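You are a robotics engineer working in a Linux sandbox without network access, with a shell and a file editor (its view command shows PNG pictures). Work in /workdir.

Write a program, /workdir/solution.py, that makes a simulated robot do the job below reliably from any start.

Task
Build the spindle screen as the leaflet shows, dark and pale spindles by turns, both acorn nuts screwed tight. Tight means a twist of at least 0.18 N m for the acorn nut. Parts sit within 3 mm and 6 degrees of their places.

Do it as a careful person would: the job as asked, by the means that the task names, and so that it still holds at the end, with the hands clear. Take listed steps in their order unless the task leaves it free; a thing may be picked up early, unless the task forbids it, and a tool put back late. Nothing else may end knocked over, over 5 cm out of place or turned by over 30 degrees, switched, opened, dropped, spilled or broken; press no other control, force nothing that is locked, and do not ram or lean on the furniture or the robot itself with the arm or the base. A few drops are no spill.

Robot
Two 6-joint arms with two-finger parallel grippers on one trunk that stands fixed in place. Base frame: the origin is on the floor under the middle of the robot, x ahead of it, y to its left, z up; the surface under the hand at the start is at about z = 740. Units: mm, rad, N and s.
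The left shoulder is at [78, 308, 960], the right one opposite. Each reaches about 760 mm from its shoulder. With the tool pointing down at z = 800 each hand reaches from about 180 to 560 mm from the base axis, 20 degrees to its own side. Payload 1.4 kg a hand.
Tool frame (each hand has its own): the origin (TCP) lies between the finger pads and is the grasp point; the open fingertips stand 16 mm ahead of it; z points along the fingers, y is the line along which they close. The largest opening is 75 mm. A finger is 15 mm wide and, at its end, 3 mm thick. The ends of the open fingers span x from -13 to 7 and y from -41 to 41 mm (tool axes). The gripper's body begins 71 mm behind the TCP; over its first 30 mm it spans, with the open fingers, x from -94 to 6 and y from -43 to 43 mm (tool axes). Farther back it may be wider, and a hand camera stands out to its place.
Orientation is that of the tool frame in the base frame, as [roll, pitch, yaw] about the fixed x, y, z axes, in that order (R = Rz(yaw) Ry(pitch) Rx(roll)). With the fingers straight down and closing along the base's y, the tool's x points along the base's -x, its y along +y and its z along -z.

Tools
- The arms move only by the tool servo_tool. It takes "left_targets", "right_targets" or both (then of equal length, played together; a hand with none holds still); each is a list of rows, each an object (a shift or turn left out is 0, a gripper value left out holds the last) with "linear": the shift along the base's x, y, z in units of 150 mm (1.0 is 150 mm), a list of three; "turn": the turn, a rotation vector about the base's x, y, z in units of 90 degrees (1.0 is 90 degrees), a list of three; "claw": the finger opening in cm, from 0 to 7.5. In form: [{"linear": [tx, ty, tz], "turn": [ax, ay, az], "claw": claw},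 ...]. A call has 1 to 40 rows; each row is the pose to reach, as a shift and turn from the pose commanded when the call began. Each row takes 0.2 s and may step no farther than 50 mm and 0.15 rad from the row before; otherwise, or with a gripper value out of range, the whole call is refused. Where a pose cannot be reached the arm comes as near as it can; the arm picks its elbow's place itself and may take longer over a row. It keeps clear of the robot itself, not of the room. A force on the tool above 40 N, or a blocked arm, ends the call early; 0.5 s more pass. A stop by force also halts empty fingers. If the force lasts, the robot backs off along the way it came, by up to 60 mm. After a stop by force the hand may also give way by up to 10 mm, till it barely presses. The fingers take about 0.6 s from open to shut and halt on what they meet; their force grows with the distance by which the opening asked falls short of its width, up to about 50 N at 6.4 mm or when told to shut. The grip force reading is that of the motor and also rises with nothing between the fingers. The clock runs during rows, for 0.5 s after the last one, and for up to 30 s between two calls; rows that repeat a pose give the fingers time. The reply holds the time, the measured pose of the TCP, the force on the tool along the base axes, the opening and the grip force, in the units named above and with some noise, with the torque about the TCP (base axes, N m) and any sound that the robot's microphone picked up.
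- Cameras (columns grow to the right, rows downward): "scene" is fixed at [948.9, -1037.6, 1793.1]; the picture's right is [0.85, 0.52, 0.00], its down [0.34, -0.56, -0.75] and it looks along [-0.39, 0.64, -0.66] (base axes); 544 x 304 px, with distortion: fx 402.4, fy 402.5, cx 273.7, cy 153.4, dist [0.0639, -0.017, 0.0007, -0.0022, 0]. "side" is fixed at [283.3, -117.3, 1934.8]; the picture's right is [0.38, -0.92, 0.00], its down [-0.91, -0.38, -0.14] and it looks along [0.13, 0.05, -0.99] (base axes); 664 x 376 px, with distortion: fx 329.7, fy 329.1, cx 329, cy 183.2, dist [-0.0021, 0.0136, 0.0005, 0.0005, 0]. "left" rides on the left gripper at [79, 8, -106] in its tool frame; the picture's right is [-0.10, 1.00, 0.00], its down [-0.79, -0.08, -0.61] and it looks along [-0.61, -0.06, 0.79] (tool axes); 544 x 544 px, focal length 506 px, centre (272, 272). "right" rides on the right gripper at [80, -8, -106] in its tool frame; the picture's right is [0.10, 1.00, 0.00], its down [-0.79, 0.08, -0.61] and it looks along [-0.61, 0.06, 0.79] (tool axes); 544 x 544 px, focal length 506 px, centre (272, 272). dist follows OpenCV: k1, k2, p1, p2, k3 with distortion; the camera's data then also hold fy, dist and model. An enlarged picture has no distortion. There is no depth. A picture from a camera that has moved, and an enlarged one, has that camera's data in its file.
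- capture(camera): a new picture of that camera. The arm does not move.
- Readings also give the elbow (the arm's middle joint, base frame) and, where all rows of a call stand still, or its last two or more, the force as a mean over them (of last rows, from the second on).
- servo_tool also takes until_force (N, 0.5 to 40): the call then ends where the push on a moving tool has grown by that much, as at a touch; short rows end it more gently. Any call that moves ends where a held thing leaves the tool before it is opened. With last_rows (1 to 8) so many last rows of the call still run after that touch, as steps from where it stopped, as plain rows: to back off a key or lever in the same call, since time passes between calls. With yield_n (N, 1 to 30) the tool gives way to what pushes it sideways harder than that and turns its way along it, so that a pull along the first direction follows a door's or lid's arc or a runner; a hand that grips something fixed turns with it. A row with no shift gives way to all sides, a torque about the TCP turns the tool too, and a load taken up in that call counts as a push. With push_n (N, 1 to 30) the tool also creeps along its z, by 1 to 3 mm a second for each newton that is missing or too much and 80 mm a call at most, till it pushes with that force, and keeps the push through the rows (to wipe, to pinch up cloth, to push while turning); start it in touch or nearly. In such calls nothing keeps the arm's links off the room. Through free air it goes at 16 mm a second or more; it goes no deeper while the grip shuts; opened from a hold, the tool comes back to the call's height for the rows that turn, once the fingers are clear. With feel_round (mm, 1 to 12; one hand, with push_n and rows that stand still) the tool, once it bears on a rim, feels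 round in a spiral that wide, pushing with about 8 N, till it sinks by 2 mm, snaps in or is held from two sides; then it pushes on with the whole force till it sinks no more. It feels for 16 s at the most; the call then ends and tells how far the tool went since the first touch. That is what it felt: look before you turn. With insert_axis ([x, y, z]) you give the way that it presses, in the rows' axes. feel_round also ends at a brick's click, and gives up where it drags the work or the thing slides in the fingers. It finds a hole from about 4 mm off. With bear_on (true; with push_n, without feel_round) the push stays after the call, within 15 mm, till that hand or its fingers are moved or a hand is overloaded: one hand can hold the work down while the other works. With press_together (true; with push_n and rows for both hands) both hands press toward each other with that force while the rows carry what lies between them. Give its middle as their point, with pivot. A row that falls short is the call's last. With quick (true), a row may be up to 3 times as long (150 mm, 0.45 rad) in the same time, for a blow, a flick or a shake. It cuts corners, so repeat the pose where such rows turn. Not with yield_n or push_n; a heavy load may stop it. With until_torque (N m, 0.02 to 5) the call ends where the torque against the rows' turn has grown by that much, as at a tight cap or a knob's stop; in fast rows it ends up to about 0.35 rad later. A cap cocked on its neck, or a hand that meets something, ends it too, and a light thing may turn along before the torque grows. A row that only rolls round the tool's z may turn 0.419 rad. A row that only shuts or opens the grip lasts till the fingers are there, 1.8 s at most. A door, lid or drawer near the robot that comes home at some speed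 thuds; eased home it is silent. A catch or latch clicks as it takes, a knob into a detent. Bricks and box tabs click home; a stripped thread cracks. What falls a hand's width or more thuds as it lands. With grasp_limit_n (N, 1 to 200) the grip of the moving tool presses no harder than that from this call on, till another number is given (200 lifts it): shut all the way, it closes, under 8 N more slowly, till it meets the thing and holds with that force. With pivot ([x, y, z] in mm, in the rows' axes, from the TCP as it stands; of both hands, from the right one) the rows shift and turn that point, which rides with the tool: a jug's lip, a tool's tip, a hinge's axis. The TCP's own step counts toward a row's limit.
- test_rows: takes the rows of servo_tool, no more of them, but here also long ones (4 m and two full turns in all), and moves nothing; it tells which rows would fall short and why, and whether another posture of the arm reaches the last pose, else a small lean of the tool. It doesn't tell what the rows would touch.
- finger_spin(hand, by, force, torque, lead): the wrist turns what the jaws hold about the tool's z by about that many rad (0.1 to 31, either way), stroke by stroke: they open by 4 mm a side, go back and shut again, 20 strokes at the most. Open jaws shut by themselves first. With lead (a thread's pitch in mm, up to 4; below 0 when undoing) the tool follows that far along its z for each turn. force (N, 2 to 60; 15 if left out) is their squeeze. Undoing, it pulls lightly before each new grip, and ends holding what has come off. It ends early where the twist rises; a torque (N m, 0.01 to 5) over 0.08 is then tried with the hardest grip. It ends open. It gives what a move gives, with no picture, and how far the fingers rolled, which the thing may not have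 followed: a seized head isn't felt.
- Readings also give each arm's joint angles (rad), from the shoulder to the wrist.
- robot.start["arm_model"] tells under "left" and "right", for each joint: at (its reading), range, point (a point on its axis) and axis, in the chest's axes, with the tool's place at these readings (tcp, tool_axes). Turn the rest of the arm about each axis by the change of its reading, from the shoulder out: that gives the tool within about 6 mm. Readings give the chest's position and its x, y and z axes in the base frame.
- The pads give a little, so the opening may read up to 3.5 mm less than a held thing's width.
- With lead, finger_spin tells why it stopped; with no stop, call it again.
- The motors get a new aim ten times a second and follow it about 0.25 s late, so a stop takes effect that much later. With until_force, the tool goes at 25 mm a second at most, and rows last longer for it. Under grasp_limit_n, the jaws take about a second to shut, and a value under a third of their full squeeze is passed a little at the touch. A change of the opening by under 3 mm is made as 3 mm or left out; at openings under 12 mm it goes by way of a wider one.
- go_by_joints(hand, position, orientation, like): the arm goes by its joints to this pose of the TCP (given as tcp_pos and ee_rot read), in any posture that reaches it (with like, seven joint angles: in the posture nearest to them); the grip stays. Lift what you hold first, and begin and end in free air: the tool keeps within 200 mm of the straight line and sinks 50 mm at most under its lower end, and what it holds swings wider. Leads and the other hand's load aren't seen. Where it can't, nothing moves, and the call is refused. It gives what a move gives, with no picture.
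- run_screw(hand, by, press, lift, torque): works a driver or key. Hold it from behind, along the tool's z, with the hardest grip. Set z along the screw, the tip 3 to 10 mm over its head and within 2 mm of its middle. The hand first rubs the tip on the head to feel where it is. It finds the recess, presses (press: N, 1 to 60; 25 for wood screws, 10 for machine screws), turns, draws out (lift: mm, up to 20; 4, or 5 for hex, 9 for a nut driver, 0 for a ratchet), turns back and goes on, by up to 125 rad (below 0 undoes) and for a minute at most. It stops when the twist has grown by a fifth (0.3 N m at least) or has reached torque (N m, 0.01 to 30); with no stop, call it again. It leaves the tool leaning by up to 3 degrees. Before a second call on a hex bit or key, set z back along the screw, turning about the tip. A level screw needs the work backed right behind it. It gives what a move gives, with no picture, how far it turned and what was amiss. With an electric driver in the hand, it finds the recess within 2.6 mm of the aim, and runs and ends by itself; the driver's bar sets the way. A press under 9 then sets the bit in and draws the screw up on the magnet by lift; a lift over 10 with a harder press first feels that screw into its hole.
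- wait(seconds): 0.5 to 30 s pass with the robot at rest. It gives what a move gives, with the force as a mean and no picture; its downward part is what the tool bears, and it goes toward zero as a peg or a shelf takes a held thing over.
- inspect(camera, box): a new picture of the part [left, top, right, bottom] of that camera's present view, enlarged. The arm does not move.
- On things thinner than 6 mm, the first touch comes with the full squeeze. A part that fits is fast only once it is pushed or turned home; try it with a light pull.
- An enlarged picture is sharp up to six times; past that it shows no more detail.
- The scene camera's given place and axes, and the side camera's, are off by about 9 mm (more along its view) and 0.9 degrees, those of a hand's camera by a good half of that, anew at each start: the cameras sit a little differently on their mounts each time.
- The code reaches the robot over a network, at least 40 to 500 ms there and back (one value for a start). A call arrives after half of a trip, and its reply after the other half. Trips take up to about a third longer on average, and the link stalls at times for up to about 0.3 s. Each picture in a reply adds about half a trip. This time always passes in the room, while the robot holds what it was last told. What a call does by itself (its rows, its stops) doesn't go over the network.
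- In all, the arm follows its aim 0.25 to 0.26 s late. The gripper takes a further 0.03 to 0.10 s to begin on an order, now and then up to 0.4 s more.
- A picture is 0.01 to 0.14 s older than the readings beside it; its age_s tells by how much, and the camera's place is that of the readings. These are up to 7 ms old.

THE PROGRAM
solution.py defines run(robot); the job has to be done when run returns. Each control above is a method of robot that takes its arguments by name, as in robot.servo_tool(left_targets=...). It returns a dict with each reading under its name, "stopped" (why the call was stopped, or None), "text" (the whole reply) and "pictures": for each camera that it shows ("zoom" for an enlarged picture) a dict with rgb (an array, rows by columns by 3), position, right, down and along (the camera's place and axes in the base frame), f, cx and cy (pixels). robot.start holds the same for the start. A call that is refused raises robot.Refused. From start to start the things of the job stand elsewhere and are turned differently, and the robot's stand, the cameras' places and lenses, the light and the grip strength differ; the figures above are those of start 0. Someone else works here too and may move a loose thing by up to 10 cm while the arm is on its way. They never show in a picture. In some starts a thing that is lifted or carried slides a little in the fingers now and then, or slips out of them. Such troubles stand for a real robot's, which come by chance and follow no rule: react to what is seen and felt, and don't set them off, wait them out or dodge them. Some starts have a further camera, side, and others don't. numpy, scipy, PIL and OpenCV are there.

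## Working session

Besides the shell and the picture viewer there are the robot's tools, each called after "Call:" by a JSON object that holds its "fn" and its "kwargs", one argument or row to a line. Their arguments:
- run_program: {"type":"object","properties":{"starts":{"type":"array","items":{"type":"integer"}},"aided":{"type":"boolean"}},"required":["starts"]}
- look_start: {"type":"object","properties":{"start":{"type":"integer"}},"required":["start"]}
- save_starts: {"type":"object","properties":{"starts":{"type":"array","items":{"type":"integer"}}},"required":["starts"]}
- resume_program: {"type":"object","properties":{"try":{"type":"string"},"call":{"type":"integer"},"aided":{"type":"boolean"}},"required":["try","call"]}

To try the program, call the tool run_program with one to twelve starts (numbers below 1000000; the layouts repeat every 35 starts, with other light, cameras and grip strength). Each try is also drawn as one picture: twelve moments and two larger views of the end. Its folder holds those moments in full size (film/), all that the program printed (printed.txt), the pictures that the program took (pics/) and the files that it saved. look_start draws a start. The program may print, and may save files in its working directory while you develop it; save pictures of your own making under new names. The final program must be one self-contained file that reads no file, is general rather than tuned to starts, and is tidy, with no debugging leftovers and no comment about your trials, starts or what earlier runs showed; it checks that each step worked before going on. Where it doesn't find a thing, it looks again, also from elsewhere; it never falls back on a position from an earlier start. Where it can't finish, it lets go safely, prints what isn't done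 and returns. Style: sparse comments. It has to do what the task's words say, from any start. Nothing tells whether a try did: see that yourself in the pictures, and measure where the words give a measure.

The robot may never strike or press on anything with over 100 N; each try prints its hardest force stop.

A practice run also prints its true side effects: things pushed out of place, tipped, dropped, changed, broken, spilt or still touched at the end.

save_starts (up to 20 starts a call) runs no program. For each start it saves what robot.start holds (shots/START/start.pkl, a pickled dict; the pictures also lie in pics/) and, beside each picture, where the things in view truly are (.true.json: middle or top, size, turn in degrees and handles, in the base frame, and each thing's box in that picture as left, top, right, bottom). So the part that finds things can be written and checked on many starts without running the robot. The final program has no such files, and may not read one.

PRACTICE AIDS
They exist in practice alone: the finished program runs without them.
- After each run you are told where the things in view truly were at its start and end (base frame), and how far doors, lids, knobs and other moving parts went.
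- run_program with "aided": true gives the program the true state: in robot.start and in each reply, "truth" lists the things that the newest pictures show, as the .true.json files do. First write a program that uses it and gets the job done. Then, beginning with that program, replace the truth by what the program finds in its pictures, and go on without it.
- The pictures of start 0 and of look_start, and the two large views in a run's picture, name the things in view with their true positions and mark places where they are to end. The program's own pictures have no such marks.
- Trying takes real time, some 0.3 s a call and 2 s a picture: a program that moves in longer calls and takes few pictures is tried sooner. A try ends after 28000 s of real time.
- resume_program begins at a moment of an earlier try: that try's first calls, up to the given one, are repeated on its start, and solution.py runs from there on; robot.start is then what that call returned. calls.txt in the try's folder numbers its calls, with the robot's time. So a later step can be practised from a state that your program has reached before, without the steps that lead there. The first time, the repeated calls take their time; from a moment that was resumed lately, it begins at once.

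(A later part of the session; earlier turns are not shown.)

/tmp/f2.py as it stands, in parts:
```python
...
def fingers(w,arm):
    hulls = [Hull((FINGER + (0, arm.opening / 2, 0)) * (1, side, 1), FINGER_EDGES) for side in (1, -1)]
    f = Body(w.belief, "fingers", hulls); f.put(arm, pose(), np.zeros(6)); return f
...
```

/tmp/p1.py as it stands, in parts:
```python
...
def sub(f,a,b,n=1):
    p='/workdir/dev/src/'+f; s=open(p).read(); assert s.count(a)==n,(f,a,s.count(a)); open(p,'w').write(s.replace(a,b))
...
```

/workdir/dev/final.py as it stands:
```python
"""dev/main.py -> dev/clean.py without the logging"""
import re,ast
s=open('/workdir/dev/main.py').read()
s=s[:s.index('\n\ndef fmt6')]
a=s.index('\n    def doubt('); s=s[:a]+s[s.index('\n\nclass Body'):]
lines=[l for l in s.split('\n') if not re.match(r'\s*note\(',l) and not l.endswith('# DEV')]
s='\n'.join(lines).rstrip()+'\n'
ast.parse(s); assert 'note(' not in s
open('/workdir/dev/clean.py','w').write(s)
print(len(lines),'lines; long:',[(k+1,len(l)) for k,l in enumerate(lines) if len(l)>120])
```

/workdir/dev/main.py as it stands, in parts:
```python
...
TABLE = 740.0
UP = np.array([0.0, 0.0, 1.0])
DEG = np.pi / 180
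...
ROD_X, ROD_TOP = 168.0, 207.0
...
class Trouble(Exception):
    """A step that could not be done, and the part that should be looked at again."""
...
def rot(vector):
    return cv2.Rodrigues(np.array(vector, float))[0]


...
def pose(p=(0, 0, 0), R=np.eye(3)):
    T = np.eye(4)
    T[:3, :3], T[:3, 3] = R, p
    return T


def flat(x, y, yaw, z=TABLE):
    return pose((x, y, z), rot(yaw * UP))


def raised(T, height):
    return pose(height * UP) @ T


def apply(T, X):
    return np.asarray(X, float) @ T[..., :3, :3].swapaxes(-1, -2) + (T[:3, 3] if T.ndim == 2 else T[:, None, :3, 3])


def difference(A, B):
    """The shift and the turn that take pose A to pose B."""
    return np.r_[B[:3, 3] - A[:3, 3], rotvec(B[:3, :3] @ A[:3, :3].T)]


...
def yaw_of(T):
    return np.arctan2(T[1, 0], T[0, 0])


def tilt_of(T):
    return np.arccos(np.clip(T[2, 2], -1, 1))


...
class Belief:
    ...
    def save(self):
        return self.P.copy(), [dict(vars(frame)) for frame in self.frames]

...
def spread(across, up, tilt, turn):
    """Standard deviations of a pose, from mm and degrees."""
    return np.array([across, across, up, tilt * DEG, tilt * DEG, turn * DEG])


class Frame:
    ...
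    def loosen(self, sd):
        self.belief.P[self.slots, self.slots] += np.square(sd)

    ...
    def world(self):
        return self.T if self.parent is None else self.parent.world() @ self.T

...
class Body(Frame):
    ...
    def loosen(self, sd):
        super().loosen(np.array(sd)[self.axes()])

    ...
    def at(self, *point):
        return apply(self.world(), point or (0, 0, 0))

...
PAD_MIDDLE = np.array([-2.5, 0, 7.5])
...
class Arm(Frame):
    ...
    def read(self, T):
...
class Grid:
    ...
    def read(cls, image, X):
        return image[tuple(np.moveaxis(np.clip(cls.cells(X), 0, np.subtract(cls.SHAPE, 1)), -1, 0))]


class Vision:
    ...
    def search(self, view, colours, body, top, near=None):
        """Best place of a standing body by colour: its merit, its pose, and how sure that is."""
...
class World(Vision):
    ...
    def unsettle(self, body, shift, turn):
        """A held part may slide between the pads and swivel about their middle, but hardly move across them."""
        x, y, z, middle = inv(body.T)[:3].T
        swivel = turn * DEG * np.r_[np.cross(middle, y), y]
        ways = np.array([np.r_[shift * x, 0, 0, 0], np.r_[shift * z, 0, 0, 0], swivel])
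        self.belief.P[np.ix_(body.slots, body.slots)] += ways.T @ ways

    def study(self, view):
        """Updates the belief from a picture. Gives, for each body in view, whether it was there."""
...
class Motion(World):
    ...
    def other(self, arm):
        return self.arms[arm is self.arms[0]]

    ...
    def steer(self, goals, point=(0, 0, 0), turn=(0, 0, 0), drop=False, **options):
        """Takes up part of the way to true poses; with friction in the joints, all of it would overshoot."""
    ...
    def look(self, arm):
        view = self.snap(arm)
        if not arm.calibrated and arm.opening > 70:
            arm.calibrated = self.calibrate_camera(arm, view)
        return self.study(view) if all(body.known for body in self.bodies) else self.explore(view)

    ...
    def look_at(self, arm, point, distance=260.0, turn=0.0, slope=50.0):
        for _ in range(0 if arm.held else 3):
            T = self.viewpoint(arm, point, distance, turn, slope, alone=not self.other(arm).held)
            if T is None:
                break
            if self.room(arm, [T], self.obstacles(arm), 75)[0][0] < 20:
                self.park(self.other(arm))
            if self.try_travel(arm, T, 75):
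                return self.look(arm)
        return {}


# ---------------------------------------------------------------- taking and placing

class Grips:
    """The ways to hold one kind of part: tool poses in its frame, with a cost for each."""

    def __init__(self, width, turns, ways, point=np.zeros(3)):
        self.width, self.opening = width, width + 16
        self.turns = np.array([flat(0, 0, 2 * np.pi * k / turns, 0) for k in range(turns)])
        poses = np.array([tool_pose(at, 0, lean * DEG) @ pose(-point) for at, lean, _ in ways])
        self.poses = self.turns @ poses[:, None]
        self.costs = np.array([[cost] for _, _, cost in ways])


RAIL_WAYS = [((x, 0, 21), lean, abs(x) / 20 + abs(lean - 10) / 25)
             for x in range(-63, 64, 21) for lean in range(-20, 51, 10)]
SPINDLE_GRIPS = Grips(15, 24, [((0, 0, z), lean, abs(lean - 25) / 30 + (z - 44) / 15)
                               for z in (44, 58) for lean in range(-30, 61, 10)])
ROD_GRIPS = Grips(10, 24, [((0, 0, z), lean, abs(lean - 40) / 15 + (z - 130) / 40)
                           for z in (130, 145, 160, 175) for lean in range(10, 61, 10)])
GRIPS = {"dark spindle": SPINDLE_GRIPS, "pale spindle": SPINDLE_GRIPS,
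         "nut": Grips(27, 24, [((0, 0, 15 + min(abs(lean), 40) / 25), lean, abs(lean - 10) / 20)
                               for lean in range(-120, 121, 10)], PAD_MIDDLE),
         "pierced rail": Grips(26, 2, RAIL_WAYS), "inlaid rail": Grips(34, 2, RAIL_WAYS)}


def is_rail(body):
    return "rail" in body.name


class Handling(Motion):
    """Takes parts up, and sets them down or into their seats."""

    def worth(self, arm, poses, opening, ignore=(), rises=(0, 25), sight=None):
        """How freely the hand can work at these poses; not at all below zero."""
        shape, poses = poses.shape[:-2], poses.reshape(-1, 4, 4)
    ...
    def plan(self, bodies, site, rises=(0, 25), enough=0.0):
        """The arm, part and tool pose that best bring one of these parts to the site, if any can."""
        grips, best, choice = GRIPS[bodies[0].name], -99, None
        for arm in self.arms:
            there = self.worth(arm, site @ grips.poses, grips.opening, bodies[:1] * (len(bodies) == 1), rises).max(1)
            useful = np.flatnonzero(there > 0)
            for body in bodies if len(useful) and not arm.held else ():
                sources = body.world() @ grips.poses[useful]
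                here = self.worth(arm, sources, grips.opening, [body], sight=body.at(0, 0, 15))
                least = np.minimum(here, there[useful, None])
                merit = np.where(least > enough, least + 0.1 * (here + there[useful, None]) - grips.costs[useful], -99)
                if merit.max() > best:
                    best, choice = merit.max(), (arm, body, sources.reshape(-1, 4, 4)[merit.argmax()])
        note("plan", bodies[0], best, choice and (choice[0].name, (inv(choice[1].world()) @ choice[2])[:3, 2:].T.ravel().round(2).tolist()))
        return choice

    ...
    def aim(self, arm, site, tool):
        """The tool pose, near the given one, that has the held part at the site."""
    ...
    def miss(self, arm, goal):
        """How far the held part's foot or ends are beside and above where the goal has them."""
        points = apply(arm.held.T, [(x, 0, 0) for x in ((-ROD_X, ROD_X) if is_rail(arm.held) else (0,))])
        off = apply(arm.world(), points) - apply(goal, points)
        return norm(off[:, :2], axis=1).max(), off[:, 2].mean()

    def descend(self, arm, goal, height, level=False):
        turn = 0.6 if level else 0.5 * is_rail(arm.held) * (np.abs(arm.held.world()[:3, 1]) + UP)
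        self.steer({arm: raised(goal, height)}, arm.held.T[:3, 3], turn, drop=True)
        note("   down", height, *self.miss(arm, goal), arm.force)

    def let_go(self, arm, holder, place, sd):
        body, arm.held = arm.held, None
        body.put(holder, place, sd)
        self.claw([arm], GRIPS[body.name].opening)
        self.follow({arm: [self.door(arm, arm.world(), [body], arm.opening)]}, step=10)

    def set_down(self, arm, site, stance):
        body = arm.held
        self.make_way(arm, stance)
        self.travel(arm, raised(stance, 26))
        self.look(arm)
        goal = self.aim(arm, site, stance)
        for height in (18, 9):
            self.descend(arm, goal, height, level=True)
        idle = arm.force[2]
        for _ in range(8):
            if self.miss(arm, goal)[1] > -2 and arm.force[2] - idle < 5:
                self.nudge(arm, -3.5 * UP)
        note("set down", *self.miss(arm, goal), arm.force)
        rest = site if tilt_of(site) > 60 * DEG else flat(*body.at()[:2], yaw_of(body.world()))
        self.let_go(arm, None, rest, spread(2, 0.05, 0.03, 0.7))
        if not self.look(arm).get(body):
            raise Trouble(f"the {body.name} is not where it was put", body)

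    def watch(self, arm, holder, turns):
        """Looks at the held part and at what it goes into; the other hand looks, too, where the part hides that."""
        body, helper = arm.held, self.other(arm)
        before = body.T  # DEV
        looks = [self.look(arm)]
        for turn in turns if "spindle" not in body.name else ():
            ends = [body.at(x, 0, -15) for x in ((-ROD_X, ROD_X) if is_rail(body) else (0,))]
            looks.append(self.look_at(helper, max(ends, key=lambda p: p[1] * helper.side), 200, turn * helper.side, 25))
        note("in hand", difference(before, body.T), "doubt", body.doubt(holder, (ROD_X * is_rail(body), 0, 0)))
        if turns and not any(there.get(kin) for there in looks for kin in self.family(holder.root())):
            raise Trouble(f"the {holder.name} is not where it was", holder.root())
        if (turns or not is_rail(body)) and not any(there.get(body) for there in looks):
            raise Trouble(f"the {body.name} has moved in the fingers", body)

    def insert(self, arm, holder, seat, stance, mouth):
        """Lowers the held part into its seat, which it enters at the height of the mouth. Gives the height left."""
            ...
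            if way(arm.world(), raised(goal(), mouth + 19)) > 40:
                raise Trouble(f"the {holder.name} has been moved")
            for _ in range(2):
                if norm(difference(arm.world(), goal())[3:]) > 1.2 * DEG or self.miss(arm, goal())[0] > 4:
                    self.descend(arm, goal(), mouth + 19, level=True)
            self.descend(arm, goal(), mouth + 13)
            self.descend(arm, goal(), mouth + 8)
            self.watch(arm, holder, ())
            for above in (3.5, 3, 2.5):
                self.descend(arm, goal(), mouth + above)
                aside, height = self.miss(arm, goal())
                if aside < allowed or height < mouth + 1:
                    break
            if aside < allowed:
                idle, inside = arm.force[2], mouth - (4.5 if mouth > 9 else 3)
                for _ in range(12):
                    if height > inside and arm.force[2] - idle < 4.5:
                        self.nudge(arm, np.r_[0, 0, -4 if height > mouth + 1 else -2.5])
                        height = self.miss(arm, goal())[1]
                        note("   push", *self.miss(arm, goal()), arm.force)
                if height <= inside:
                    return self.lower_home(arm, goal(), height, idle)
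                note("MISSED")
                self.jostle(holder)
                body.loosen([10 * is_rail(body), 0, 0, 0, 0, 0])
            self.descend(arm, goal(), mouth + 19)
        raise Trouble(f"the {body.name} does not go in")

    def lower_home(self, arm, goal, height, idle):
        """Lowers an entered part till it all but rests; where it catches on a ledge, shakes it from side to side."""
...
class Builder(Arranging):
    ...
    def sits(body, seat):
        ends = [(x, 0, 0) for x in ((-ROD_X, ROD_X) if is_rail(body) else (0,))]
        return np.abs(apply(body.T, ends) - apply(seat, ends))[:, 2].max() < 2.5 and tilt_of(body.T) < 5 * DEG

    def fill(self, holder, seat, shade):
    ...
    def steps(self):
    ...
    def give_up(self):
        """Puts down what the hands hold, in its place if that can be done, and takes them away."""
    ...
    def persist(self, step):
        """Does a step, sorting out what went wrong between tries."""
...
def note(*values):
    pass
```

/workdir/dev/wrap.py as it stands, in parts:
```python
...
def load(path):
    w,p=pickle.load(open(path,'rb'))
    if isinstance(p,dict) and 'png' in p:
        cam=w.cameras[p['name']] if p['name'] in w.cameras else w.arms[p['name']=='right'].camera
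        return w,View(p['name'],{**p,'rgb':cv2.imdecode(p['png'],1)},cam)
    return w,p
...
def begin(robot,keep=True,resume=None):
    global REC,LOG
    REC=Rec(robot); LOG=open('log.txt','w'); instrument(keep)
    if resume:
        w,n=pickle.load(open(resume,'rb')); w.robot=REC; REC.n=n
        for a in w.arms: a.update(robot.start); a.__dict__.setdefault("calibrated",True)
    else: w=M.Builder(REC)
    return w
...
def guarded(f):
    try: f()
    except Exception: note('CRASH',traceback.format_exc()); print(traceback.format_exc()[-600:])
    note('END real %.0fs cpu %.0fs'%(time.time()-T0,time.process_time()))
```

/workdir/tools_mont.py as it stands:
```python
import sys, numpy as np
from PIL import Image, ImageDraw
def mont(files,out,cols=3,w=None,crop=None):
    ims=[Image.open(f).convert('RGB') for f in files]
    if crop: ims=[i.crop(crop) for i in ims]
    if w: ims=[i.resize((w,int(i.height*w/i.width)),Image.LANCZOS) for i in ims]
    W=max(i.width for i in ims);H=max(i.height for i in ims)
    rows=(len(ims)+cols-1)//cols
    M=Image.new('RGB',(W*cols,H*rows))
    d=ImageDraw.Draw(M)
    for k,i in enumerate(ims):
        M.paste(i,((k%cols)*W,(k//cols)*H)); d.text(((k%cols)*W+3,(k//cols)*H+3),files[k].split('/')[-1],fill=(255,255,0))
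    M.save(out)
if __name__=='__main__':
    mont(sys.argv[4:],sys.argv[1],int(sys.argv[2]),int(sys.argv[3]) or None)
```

View /tmp/m.png

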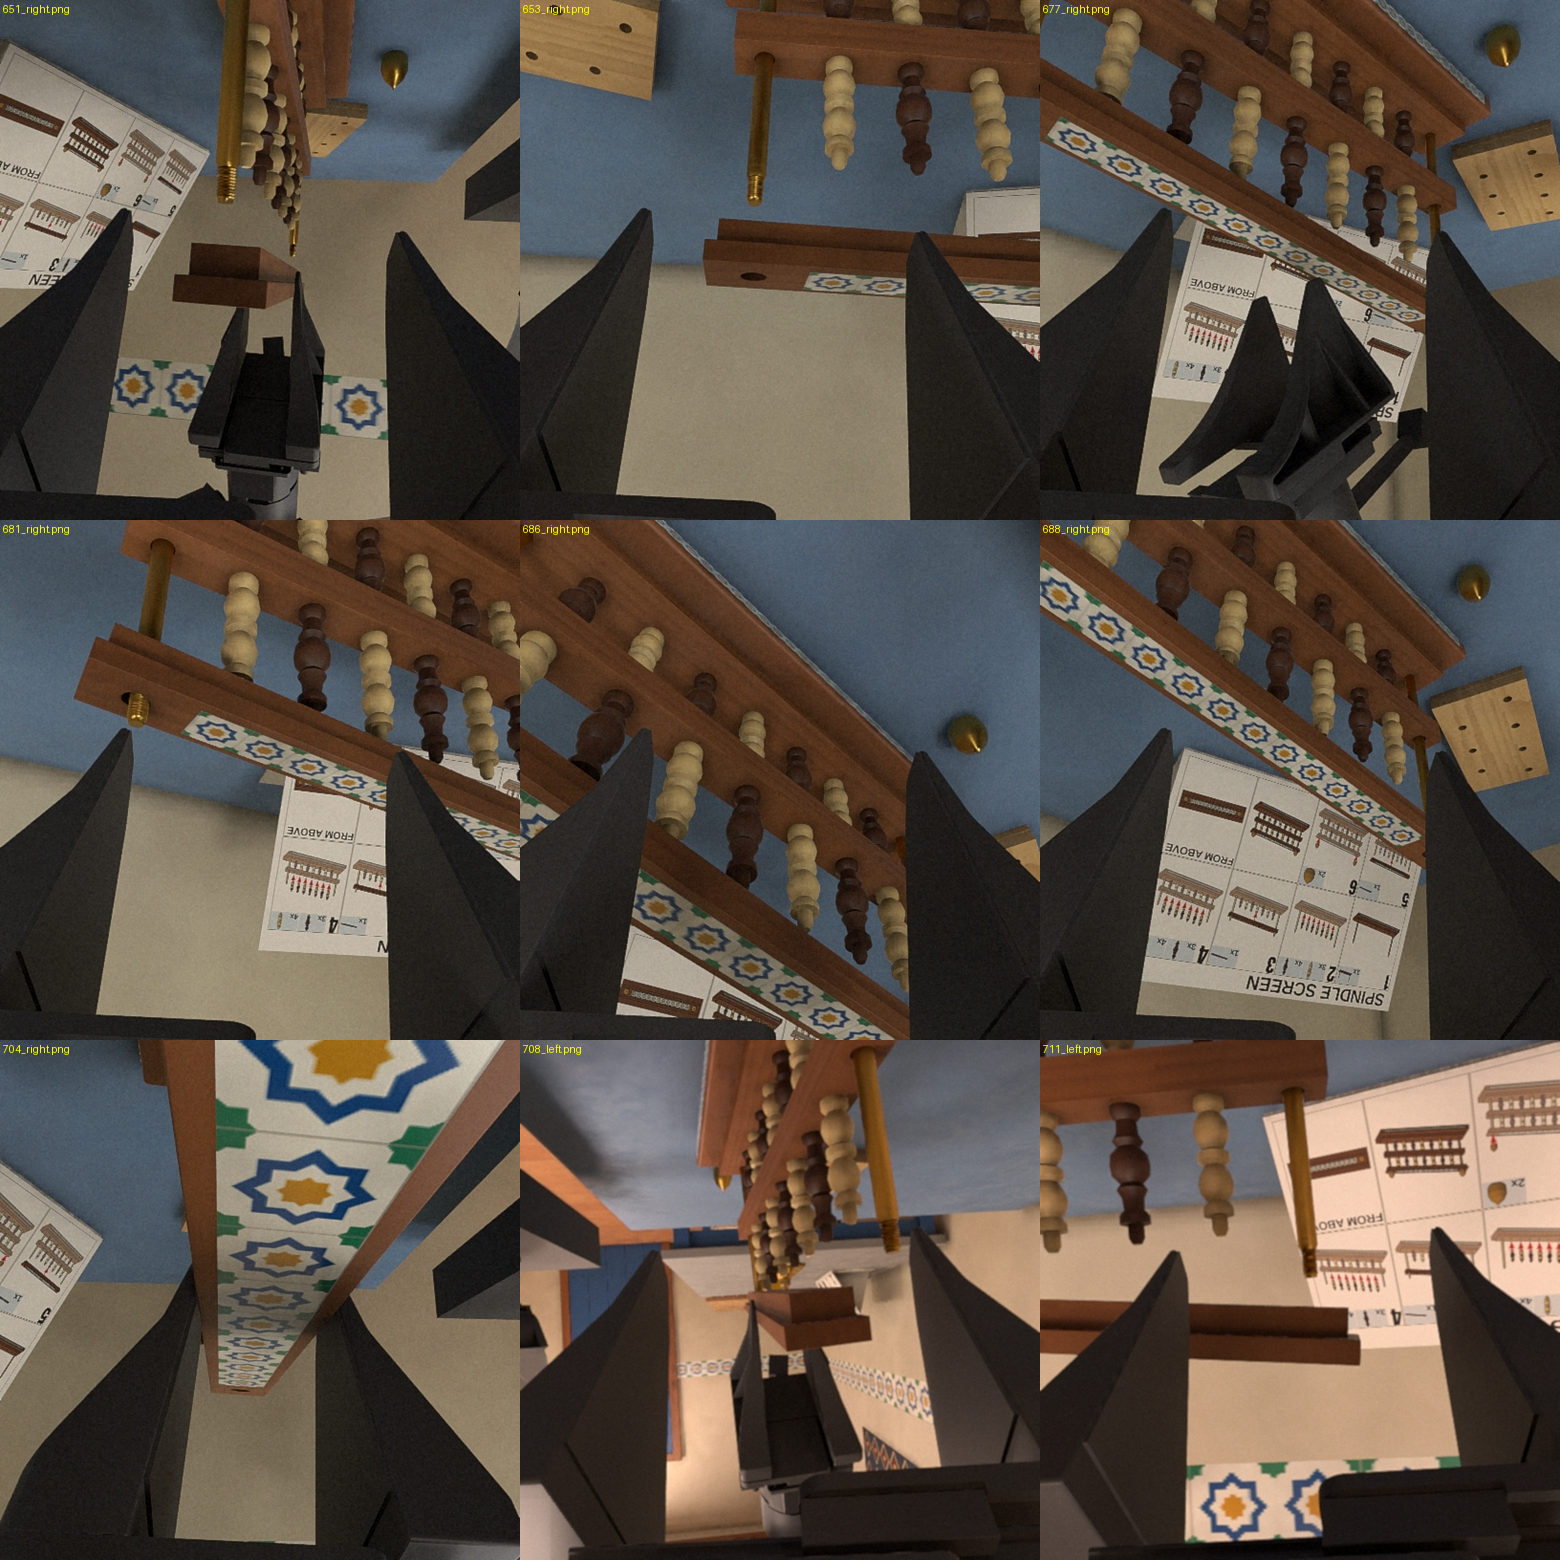

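```bash
cd /workdir; for d in runs/02[367]_*; do awk -v d=$(basename $d) '/=====/{r=($0 ~ /rail/); n=$4} r && /in hand/{db=$NF} r && /MISSED/{m++} r && /SHAKE/{s++} r && /   down/{a=$0} r && /   push/ && !p{p=1; split(a,x," "); as=x[4]} r && /lies/{printf "%s d%s a%s m%d s%d h%s | ", substr(n,1,3), db, as, m, s, $3; m=0;s=0;p=0} END{print d}' $d/log.txt; done 2>&1 | cut -c1-200; grep -n -A32 '===== 19' runs/027_start1145/log.txt | cut -c1-170 | head -5; grep -n '   down\|   push\|   home' runs/027_start1148/log.txt | tail -42 | head -3
```

```text
9 d0.68 a118.00 m0 s0 hlies | 17 d0.59 a38.50 m0 s0 hlies | 023_start1085
9 d0.55 a118.50 m0 s0 hlies | 17 d0.57 a38.50 m0 s0 hlies | 023_start1087
9 d0.56 a118.50 m0 s0 hlies | 17 d0.49 a38.50 m0 s0 hlies | 023_start1088
9 d0.52 a118.00 m0 s0 hlies | 17 d0.68 a38.50 m0 s0 hlies | 023_start1089
9 d4.02 a118.00 m0 s0 hlies | 17 d0.51 a38.50 m0 s0 hlies | 023_start1090
9 d0.63 a118.50 m0 s0 hlies | 17 d0.63 a38.50 m0 s0 hlies | 023_start1091
9 d0.46 a118.50 m0 s0 hlies | 17 d0.44 a38.50 m0 s0 hlies | 023_start1092
9 d0.58 a118.50 m0 s0 hlies | 17 d0.54 a38.50 m0 s0 hlies | 023_start1093
023_start1096
9 d0.37 a118.50 m0 s0 hlies | 17 d0.52 a38.50 m0 s0 hlies | 023_start1100
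9 d0.49 a118.00 m0 s0 hlies | 17 d0.68 a38.50 m0 s0 hlies | 023_start1101
9 d0.39 a118.50 m0 s0 hlies | 17 d0.68 a38.50 m0 s0 hlies | 023_start1118
10 d0.51 a118.50 m0 s0 hlies | 19 d0.65 a38.50 m0 s4 hlies | 19 d0.60 a38.50 m0 s0 hlies | 026_start1124
10 d0.55 a118.50 m0 s1 hlies | 19 d0.58 a38.50 m0 s0 hlies | 026_start1126
10 d0.54 a118.50 m0 s1 hlies | 19 d0.90 a38.50 m0 s1 hlies | 026_start1131
10 d0.79 a118.50 m0 s1 hlies | 19 d1.30 a38.50 m0 s0 hlies | 026_start1132
10 d0.38 a118.50 m0 s0 hlies | 19 d0.64 a38.50 m0 s0 hlies | 026_start1133
10 d0.57 a118.00 m0 s0 hlies | 19 d0.58 a38.50 m0 s0 hlies | 026_start1134
10 d0.58 a118.50 m0 s0 hlies | 026_start1137
10 d0.71 a118.50 m0 s4 hlies | 19 d0.63 a38.50 m0 s0 hlies | 026_start1138
10 d0.39 a118.50 m0 s0 hlies | 19 d0.56 a38.50 m0 s0 hlies | 026_start1140
10 d0.54 a118.50 m1 s2 hlies | 19 d0.93 a38.50 m15 s0 h!! | 026_start1141
10 d0.37 a118.50 m0 s0 hlies | 19 d0.69 a38.50 m0 s0 hlies | 026_start1142
10 d0.57 a118.00 m0 s0 hlies | 19 d0.59 a37.50 m0 s0 hlies | 026_start1143
10 d0.65 a118.50 m0 s0 hlies | 19 d0.59 a38.50 m0 s0 hlies | 027_start1145
10 d0.45 a118.50 m0 s0 hlies | 19 d0.54 a38.50 m0 s0 hlies | 027_start1147
10 d0.39 a118.50 m0 s0 hlies | 19 d0.54 a38.50 m0 s0 hlies | 027_start1148
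10 d0.61 a118.50 m0 s0 hlies | 19 d0.65 a38.50 m0 s0 hlies | 027_start1149
10 d0.60 a118.50 m0 s0 hlies | 19 d0.48 a38.50 m0 s0 hlies | 027_start1150
10 d0.45 a118.50 m0 s0 hlies | 19 d0.47 a38.50 m0 s0 hlies | 027_start1151
10 d0.56 a118.50 m0 s0 hlies | 19 d0.57 a38.50 m0 s0 hlies | 027_start1154
10 d0.54 a118.50 m0 s0 hlies | 027_start1166
10 d0.72 a118.50 m0 s0 hlies | 19 d0.52 a38.50 m0 s0 hlies | 027_start1168
10 d0.55 a118.50 m0 s0 hlies | 19 d0.49 a38.50 m0 s0 hlies | 027_start1172
10 d0.46 a118.50 m0 s0 hlies | 19 d0.62 a37.50 m0 s0 hlies | 027_start1176
10 d0.50 a118.50 m0 s0 hlies | 19 d0.54 a38.50 m0 s0 hlies | 027_start1178
494:[579 1077s] ===== 19 the inlaid rail
495-[579 1077s] plan inlaid rail 10.20 ('left', [-0.64, 0.0, -0.77, 0.0, 0.0, 21.0])
496-[582 1083s]   pic 132 left study 0.2s jump 1.1 0.2 n 6 bad []
497-[582 1083s] seen True 0.43 [ 0.1 -0.1 -0. ] [-0. -0.  0.]
498-[584 1086s]   pic 133 left study 0.1s jump 0.9 0.2 n 5 bad []
435:[510 910s]    down 13.50 0.76 14.00 [-0.3 -0.7  1.8]
436:[511 911s]    push 0.57 9.41 [0.5 0.1 2. ]
437:[512 912s]    push 0.36 7.30 [0.2 0.4 1.6]
```

```bash
cd /workdir/runs/028_start1201/pics; python /workdir/tools_mont.py /tmp/m.png 3 400 716_left.png 718_left.png 729_left.png 734_left.png 736_left.png 739_right.png; cat /workdir/dev/wrap.py
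```

```text
"""dev wrapper: logging, overlays, checkpoints"""
import sys,os,copy,traceback,io; sys.path.insert(0,'/workdir/dev')
from util import *
import main as M
class Rec:
    def __init__(s,robot): s.r=robot; s.start=robot.start; s.Refused=robot.Refused; s.n=0; s.t=0; s.truth=None
    def __getattr__(s,name):
        f=getattr(s.r,name)
        def g(**k):
            s.n+=1; r=f(**k); s.t=r.get('time',s.t); s.truth=r.get('truth') or s.truth
            if r.get('stopped') or 'short by' in r['text'] or name not in('servo_tool','capture','inspect','test_rows'): note('!!',name,r.get('stopped'),[l for l in r['text'].split('\n') if not l.startswith(('left_','right_','chest','time'))])
            elif any(x in r['text'] for x in('thud','click','crack','sound','heard')): note('SOUND',[l for l in r['text'].split('\n') if not l.startswith(('left_','right_','chest','time'))])
            return r
        return g
REC=None; LOG=None; T0=time.time(); NP=[0]
def fmt(v):
    if isinstance(v,(float,np.floating)): return '%.2f'%v
    if isinstance(v,np.ndarray) and v.shape==(6,): return '%s %s'%(v[:3].round(1),np.degrees(v[3:]).round(1))
    if isinstance(v,np.ndarray): return str(v.round(1))
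    if isinstance(v,Body): return v.name
    return str(v)
def note(*a):
    line='[%d %.0fs] '%(REC.n if REC else 0,REC.t if REC else 0)+' '.join(fmt(v) for v in a)
    if LOG: LOG.write(line+'\n'); LOG.flush()
    else: print(line)
M.note=note
def dump(w,path,extra=None):
    r=w.robot; w.robot=None; wide=w.wide
    try: pickle.dump((w,extra),open(path,'wb'))
    finally: w.robot=r
def slim(view):
    return dict(name=view.name,png=cv2.imencode('.png',view.rgb)[1],f=view.f,cx=view.centre[0],cy=view.centre[1])
def load(path):
    w,p=pickle.load(open(path,'rb'))
    if isinstance(p,dict) and 'png' in p:
        cam=w.cameras[p['name']] if p['name'] in w.cameras else w.arms[p['name']=='right'].camera
        return w,View(p['name'],{**p,'rgb':cv2.imdecode(p['png'],1)},cam)
    return w,p
def instrument(keep=True):
    os.makedirs('ov',exist_ok=True); depth=[0]
    def wrapm(name):
        f=getattr(World,name)
        def g(w,view,*a,**k):
            if depth[0]: return f(w,view,*a,**k)
            NP[0]+=1; n=NP[0]; t=time.process_time()
            if keep: dump(w,'ov/%03d.pkl'%n,slim(view))
            C=view.camera.world(); depth[0]=1
            try: th=f(w,view,*a,**k)
            finally: depth[0]=0
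            d=difference(C,view.camera.world())
            note('  pic',n,view.name,name,'%.1fs'%(time.process_time()-t),'jump %.1f %.1f'%(np.linalg.norm(d[:3]),np.degrees(np.linalg.norm(d[3:]))),'n',len(th),'bad',[b.name for b in th if not th[b]])
            cv2.imwrite('ov/%03d.jpg'%n,overlay(w,view,th,text='%d %s'%(n,view.name))[...,::-1],[1,88])
            return th
        setattr(World,name,g)
    wrapm('study'); wrapm('explore')
def begin(robot,keep=True,resume=None):
    global REC,LOG
    REC=Rec(robot); LOG=open('log.txt','w'); instrument(keep)
    if resume:
        w,n=pickle.load(open(resume,'rb')); w.robot=REC; REC.n=n
        for a in w.arms: a.update(robot.start); a.__dict__.setdefault("calibrated",True)
    else: w=M.Builder(REC)
    return w
def checkpoint(w,name):
    dump(w,'ck_%s.pkl'%name,REC.n); note('CHECKPOINT',name,REC.n)
def guarded(f):
    try: f()
    except Exception: note('CRASH',traceback.format_exc()); print(traceback.format_exc()[-600:])
    note('END real %.0fs cpu %.0fs'%(time.time()-T0,time.process_time()))
```

View /tmp/m.png

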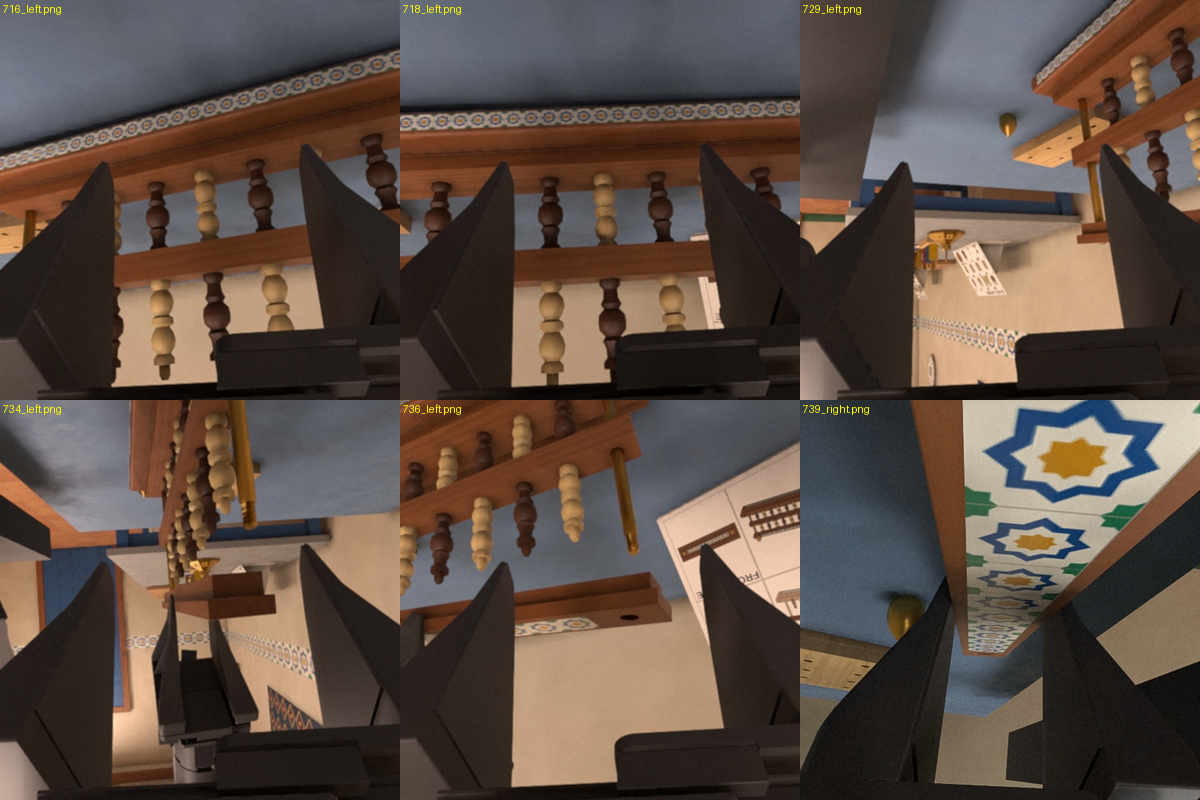

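```bash
cd /workdir; sed -n '/===== 19/,/===== 20/p' runs/026_start1124/log.txt | grep -v 'pic \|seen' | cut -c1-150 | sed -n '5,42p'; echo; sed -n '/===== 10/,/===== 11/p' runs/026_start1138/log.txt | grep 'SHAKE\|lies\|left \|in hand' | grep -v pic| cut -c1-150; echo; for d in runs/02[67]_*; do awk -v d=$(basename $d) '/=====/{r=($0 ~ /rail/); p=0} r && /   down/{a=$5} r && /   push/ && !p{p=1; printf "%s/%s ", a, $4} END{printf "| "}' $d/log.txt; done
```

```text
[563 990s] lifted [ 1.2  0.6 24.6] [-0.4 -0.3  0.2] [ 0.1 -0.6 -4.7] 33.60
[572 1011s] in hand [ 0.7  0.1 -0.3] [-0.1  0.2  0.1] doubt 0.53
[573 1012s]    down 54.00 2.63 52.83 [ 1.4  0.5 -1.5]
[574 1013s]    down 48.00 1.50 47.88 [1.6 0.2 0.6]
[575 1014s]    down 43.00 1.61 42.79 [ 2.8 -2.9  0.7]
[576 1014s] in hand [0.1 0.  0.1] [-0.1 -0.2 -0.1] doubt 0.65
[577 1016s]    down 38.50 0.73 40.56 [-3.3  2.  -2.2]
[578 1017s]    push 0.95 37.96 [1.5 0.3 0.7]
[579 1018s]    push 0.77 34.03 [-0.1  0.7  1.2]
[580 1019s]    push 0.96 31.83 [-1.2  0.4  1. ]
[581 1020s]    push 0.70 28.62 [ 1.2 -1.3  0.7]
[582 1021s]    home 0.80 25.01 [-0.7  0.   0.3]
[583 1022s]    home 1.30 21.10 [0.  1.1 1.2]
[584 1024s]    home 1.24 19.50 [ 2.7 -2.1 11.7]
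[585 1028s]    SHAKE 1.62 19.61 [ 3.6 -2.  10.2]
[586 1032s]    SHAKE 1.56 19.39 [ 3.  -1.9 10. ]
[587 1036s]    SHAKE 2.49 19.57 [ 2.7 -2.9  9.8]
[588 1041s]    SHAKE 1.86 19.26 [ 2.8 -2.2 12.1]
[589 1042s]    left 19.26
[597 1059s] lies 19.26 [True, True] [ 0.3 -0.6 20.9] [-0.6  0.1 -0.1]
[597 1059s] TROUBLE Trouble('the inlaid rail is not down on the spindles') 
[605 1080s] plan inlaid rail 9.10 ('left', [-0.34, 0.0, -0.94, 21.0, 0.0, 21.0])
[615 1093s] settled 0.74 [-0.1  0.2  0.7] [ 0.4  0.3 -0.1]
[616 1094s] opening 33.60 [-1.4 -0.1 -0.3]
[620 1099s] lifted [ 0.   0.6 23.1] [0.1 0.  0.1] [-1.2 -0.7 -3.6] 33.60
[627 1114s] in hand [-0.7 -0.1  0.2] [ 0.3  0.2 -0. ] doubt 0.49
[628 1116s]    down 48.00 2.82 47.91 [ 1.5 -0.7  0.2]
[629 1117s]    down 43.00 1.54 43.41 [-0.7 -1.   0.4]
[630 1117s] in hand [-0.1  0.   0.1] [-0.  -0.1 -0. ] doubt 0.60
[631 1118s]    down 38.50 1.64 38.95 [ 0.9 -1.   1.1]
[632 1120s]    push 1.22 34.47 [ 0.4 -0.8  1.3]
[633 1121s]    push 1.16 31.47 [ 2.2 -1.6  0.8]
[634 1122s]    push 2.51 30.00 [-0.3  0.2  1.2]
[635 1123s]    home 1.69 24.93 [0.7 0.6 0.3]
[636 1124s]    home 2.00 21.87 [-0.1  0.2  0.5]
[637 1125s]    home 1.77 17.02 [-0.5  0.   0.1]
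[638 1126s]    home 1.40 13.34 [-0.6 -0.2  1.9]
[639 1127s]    home 1.52 9.83 [-1.   0.5  0.8]

[318 594s] in hand [-0.2 -0.2  0.2] [0.5 0.1 0.1] doubt 0.53
[322 598s] in hand [ 0.2  0.  -0. ] [-0.  0.  0.] doubt 0.71
[330 611s]    SHAKE 2.52 83.91 [5.2 1.3 0.5]
[332 616s]    SHAKE 2.20 75.82 [ 4.9 -0.1  8.8]
[333 621s]    SHAKE 2.65 75.54 [ 3.2 -0.7  6.5]
[335 626s]    SHAKE 1.94 63.54 [ 1.3 -0.6  2.3]
[347 640s]    left 0.87
[353 649s] lies 0.87 [True, True] [-0.1  0.   0.4] [-0.3 -0.  -0. ]

0.74/1.24 0.73/0.95 | 0.49/1.10 0.53/0.38 | 1.46/1.92 0.23/1.21 | 0.65/0.60 1.13/1.79 | 1.36/1.10 0.69/0.72 | 1.02/0.96 0.70/1.06 | 1.19/1.66 | 0.48/0.51 1.74/1.90 | 1.82/1.02 1.26/1.15 | 1.36/2.07 0.92/0.91 | 0.77/0.69 0.58/0.64 | 1.48/1.65 0.80/1.00 | 1.02/1.19 0.52/0.80 | 1.61/1.87 1.06/1.59 | 1.39/1.34 0.72/0.47 | 1.18/0.81 1.38/1.70 | 1.40/1.12 1.80/1.39 | 1.39/2.35 1.47/1.03 | 1.44/1.10 1.49/1.98 | 1.77/2.11 | 1.41/1.67 1.63/1.76 | 1.79/1.19 0.82/1.63 | 1.43/2.01 1.10/0.74 | 1.02/0.87 0.61/0.53 | 
```

```bash
cd /workdir; cat > /tmp/p16.py <<'EOF'
exec(open('/tmp/p1.py').read().split("sub('1_base.py'")[0])
sub('6_job.py','''    return "rail" in body.name

''','''    return "rail" in body.name


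def ends(body):
    """The points by which a part meets its seat."""
    return np.array([(x, 0, 0) for x in ((-ROD_X, ROD_X) if is_rail(body) else (0,))], float)

''')
sub('6_job.py','''        points = apply(arm.held.T, [(x, 0, 0) for x in ((-ROD_X, ROD_X) if is_rail(arm.held) else (0,))])
''','''        points = apply(arm.held.T, ends(arm.held))
''')
sub('6_job.py','''            ends = [body.at(x, 0, -15) for x in ((-ROD_X, ROD_X) if is_rail(body) else (0,))]
            looks.append(self.look_at(helper, max(ends, key=lambda p: p[1] * helper.side), 200, turn * helper.side, 25))
''','''            end = max(apply(body.world(), ends(body)), key=lambda p: p[1] * helper.side)
            looks.append(self.look_at(helper, end - 15 * UP, 200, turn * helper.side, 25))
''')
sub('6_job.py','''        ends = [(x, 0, 0) for x in ((-ROD_X, ROD_X) if is_rail(body) else (0,))]
        return np.abs(apply(body.T, ends) - apply(seat, ends))[:, 2].max() < 2.5 and tilt_of(body.T) < 5 * DEG
''','''        off = apply(body.T, ends(body)) - apply(seat, ends(body))
        return np.abs(off[:, 2]).max() < 2.5 and tilt_of(body.T) < 5 * DEG
''')
sub('6_job.py','''                here = self.worth(arm, sources, grips.opening, [body], sight=body.at(0, 0, 15))
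''','''                lifts = rises if body.parent is self.plinth else (0, 25)
                here = self.worth(arm, sources, grips.opening, [body], lifts, body.at(0, 0, 15))
''')
sub('6_job.py','''        self.look(arm)
        start = arm.world()
        for rise in (6, 13, 24):
            self.steer({arm: raised(start, rise)}, body.T[:3, 3], drop=True)
        note("lifted", difference(start, arm.world()), arm.force, arm.opening)
''','''        self.look(arm)
        if is_rail(body) and root is self.plinth:
            return self.unthread(arm)
        start = arm.world()
        for rise in (6, 13, 24):
            self.steer({arm: raised(start, rise)}, body.T[:3, 3], drop=True)
        note("lifted", difference(start, arm.world()), arm.force, arm.opening)

    def end_heights(self, arm):
        """Looks how a held rail has swivelled in the fingers. Gives its ends' heights over the table."""
        self.unsettle(arm.held, 0.3, 2)
        self.look(arm)
        note("   ends", apply(arm.held.world(), ends(arm.held))[:, 2] - TABLE, arm.force)
        return apply(arm.held.world(), ends(arm.held))[:, 2] - TABLE

    def unthread(self, arm):
        """Lifts a rail off the rods, and keeps it level: askew, it jams and takes the plinth along."""
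        rail, idle = arm.held, arm.force[2]
        site = flat(*rail.at()[:2], yaw_of(rail.world()))
        for _ in range(20):
            heights = self.end_heights(arm)
            if heights.min() > ROD_TOP + 10:
                return
            jammed = arm.force[2] - idle < -10 or np.ptp(heights) > 45
            self.descend(arm, self.aim(arm, site, arm.world()), heights.mean() + (-8 if jammed else 13), level=True)
        self.let_go(arm, self.plinth, inv(self.plinth.world()) @ rail.world(), spread(1, 5, 2, 1))
        raise Trouble(f"the {rail.name} does not come off the rods", rail)
''')
sub('6_job.py','''        body = arm.held
        allowed = 2.0 if is_rail(body) else 1.3

        def goal():
            return self.aim(arm, holder.world() @ seat, stance)

        aside, height = self.miss(arm, goal())
        if is_rail(body) and aside < 4 and height < mouth:
            return self.lower_home(arm, goal(), height, arm.force[2])
''','''        body, rail = arm.held, is_rail(arm.held)

        def goal():
            return self.aim(arm, holder.world() @ seat, stance)

''')
sub('6_job.py','''            for above in (3.5, 3, 2.5):
''','''            for above, allowed in zip((3.5, 3, 2.5), np.linspace(1.3, 2.0 if rail else 1.3, 3)):
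''')
sub('6_job.py','''mouth - (4.5 if mouth > 9 else 3)''','''mouth - (7 if rail else 4.5 if mouth > 9 else 3)''')
sub('6_job.py','''                if height <= inside:
                    return''','''                # A rail that has missed one of the rods gives way by tilting.
                if height <= inside and not (rail and np.ptp(self.end_heights(arm)) > 8):
                    return''')
sub('6_job.py','''body.loosen([10 * is_rail(body), 0, 0, 0, 0, 0])''','''body.loosen([10 * rail, 0, 0, 0, 0, 0])''')
EOF
python /tmp/p16.py && sh dev/build.sh && python dev/final.py
cat > /tmp/t1.py <<'EOF'
import sys,glob,re; sys.path.insert(0,'/workdir/dev')
from wrap import *
import main as M
for d in sorted(glob.glob('/workdir/runs/027_*')):
    L=open(d+'/log.txt').read().split('\n'); rail=False; last=None; out=[]
    for l in L:
        if '=====' in l: rail='rail' in l; got=False
        m=re.search(r'pic (\d+)',l)
        if m: last=int(m.group(1))
        if rail and '   push' in l and not got:
            got=True
            res=[]
            for ang in (0,2.6,-2.6):
                w,v=load(d+'/ov/%03d.pkl'%last); arm=w.arms[v.name=='right']; b=arm.held
                b.T=pose(PAD_MIDDLE)@pose(R=rot((0,ang*DEG,0)))@pose(-PAD_MIDDLE)@b.T
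                if ang: w.unsettle(b,0.3,2)
                th=w.study(v); h=apply(b.world(),M.ends(b))[:,2]
                res.append('%.1f%s'%(h[1]-h[0],'' if th.get(b) else '!'))
            out.append('/'.join(res))
    print(d[-4:],out)
EOF
python /tmp/t1.py; grep -n 'CHECKPOINT 1[09]' runs/027_start11{48,68}/log.txt
```

```text
2247 lines; long: []
1145 ['1.2/1.3/1.4', '1.0/1.1/1.0']
1147 ['-0.7/-0.7/-0.6', '-2.7/-2.7/-2.6']
1148 ['0.2/0.8/1.0', '0.3/1.7/2.0']
1149 ['1.7/1.9/1.9', '0.9/0.9/0.9']
1150 ['2.4/2.4/2.5', '-0.9/-0.7/-0.4']
1151 ['-3.7/-3.7/-3.7', '-1.8/-1.9/-1.8']
1154 ['1.3/1.3/1.3', '-1.0/-0.3/0.0']
1166 ['2.5/2.6/2.5']
1168 ['1.5/15.7!/1.7', '0.0/0.0/-5.2']
1172 ['0.3/0.4/0.3', '-0.6/-0.7/-0.6']
1176 ['-2.5/-2.5/-2.4', '2.5/2.5/2.5']
1178 ['3.0/2.9/2.9', '-1.8/-1.9/-1.8']
runs/027_start1148/log.txt:248:[303 567s] CHECKPOINT 10 303
runs/027_start1148/log.txt:473:[546 959s] CHECKPOINT 19 546
runs/027_start1168/log.txt:236:[290 536s] CHECKPOINT 10 290
runs/027_start1168/log.txt:489:[577 1008s] CHECKPOINT 19 577
```

```bash
cd /workdir; python - <<'EOF'
from PIL import Image
import glob
ds=[d for d in sorted(glob.glob('runs/028_*')) if '1201' not in d]
W=Image.new('RGB',(4*400,3*300))
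for k,d in enumerate(ds):
    f=sorted(glob.glob(d+'/pics/*.png'),key=lambda p:int(p.split('/')[-1].split('_')[0]))
    ims=[Image.open(p).rotate(180).resize((200,200)) for p in (f[-3],f[-1])]
    W.paste(ims[0],(k%4*400,k//4*300)); W.paste(ims[1],(k%4*400+200,k//4*300))
    e=Image.open(sorted(glob.glob(d+'/film/*.png'))[-1]); w,h=e.size
    W.paste(e.resize((178,100)),(k%4*400,k//4*300+200))
W.save('/tmp/m.png')
EOF
```

```text
(no output)
```

View /tmp/m.png

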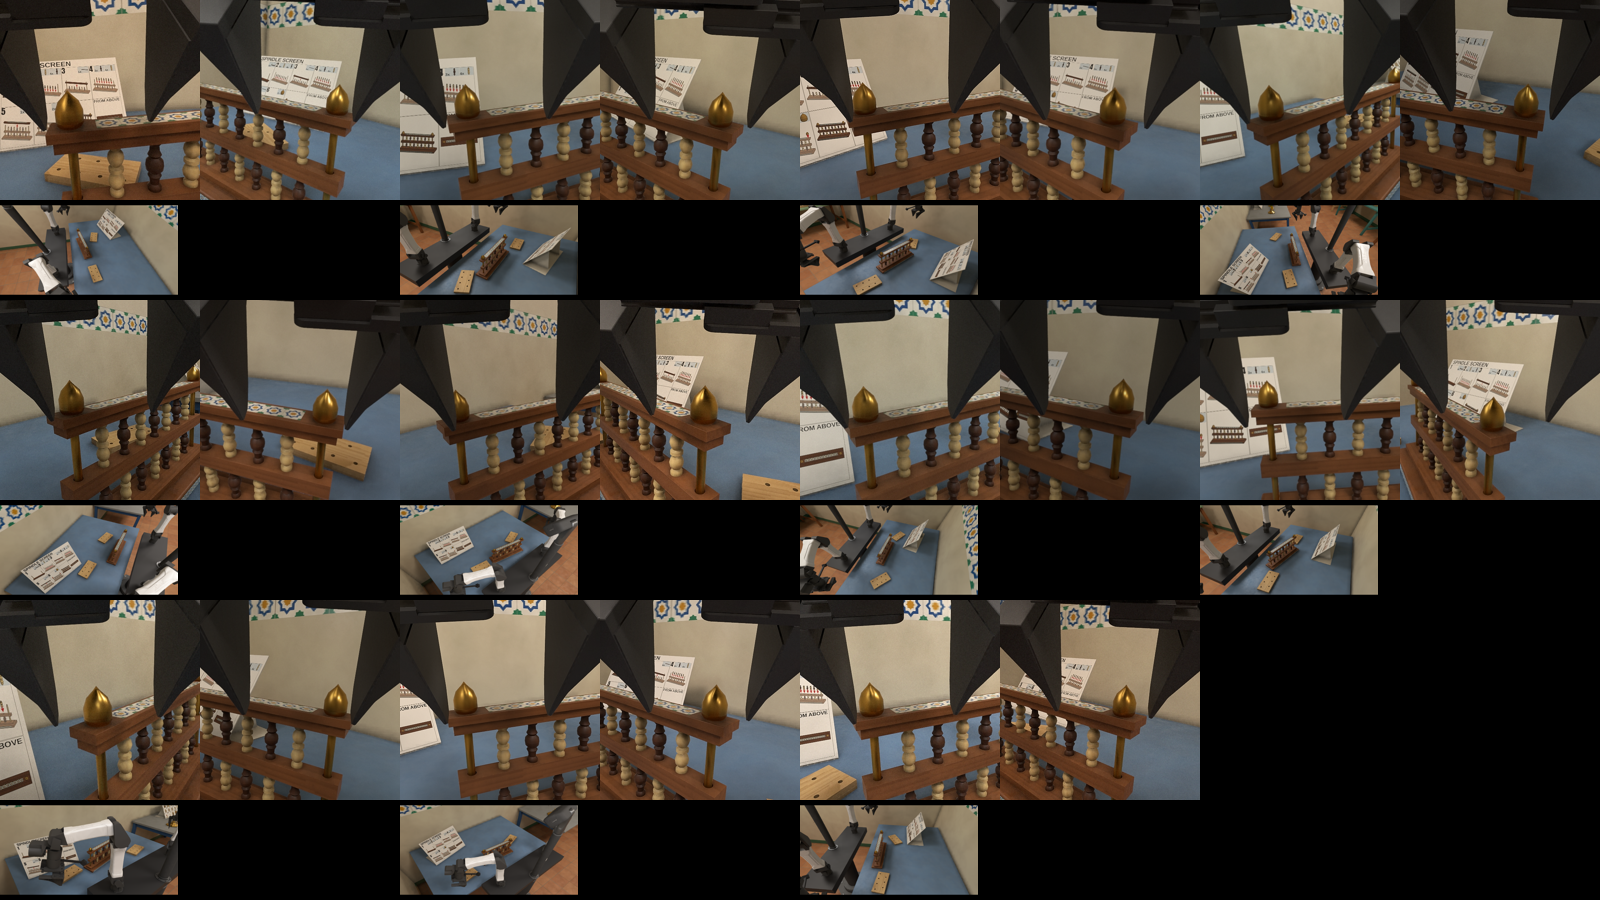

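```bash
cd /workdir; cat > /tmp/p17.py <<'EOF'
exec(open('/tmp/p1.py').read().split("sub('1_base.py'")[0])
sub('6_job.py','''        self.unsettle(arm.held, 0.3, 2)
        self.look(arm)
''','''        self.unsettle(arm.held, 0.3, 2)
        for hand in (arm, self.other(arm)):
            self.look(hand)
''')
EOF
python /tmp/p17.py; sh dev/build.sh; python dev/final.py
cat > dev/t_miss.py <<'EOF'
import sys; sys.path.insert(0,'/workdir/dev')
from wrap import *
import main as M
def run(robot,ck='/workdir/runs/027_start1168/ck_19.pkl',end=1):
    w=begin(robot,resume=ck)
    S={'n':0}
    aim,eh=M.Handling.aim,M.Handling.end_heights
    def aim2(s,arm,site,tool):
        if S['n']<2 and site[2,3]>TABLE+100:
            site=site@pose((end*ROD_X,0,0))@flat(0,0,0.9*DEG,0)@pose((-end*ROD_X,0,0))
        return aim(s,arm,site,tool)
    def eh2(s,arm):
        h=eh(s,arm); S['n']+=1
        return h*0 if S['n']==2 else h
    M.Handling.aim,M.Handling.end_heights=aim2,eh2
    def job():
        name,step=list(w.steps())[19]
        try: w.persist(step)
        except Trouble as e: note('GAVE UP',name,e); w.give_up(); return
        print('DONE')
    guarded(job)
EOF
cp dev/t_miss.py solution.py
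```

```text
2248 lines; long: []
```

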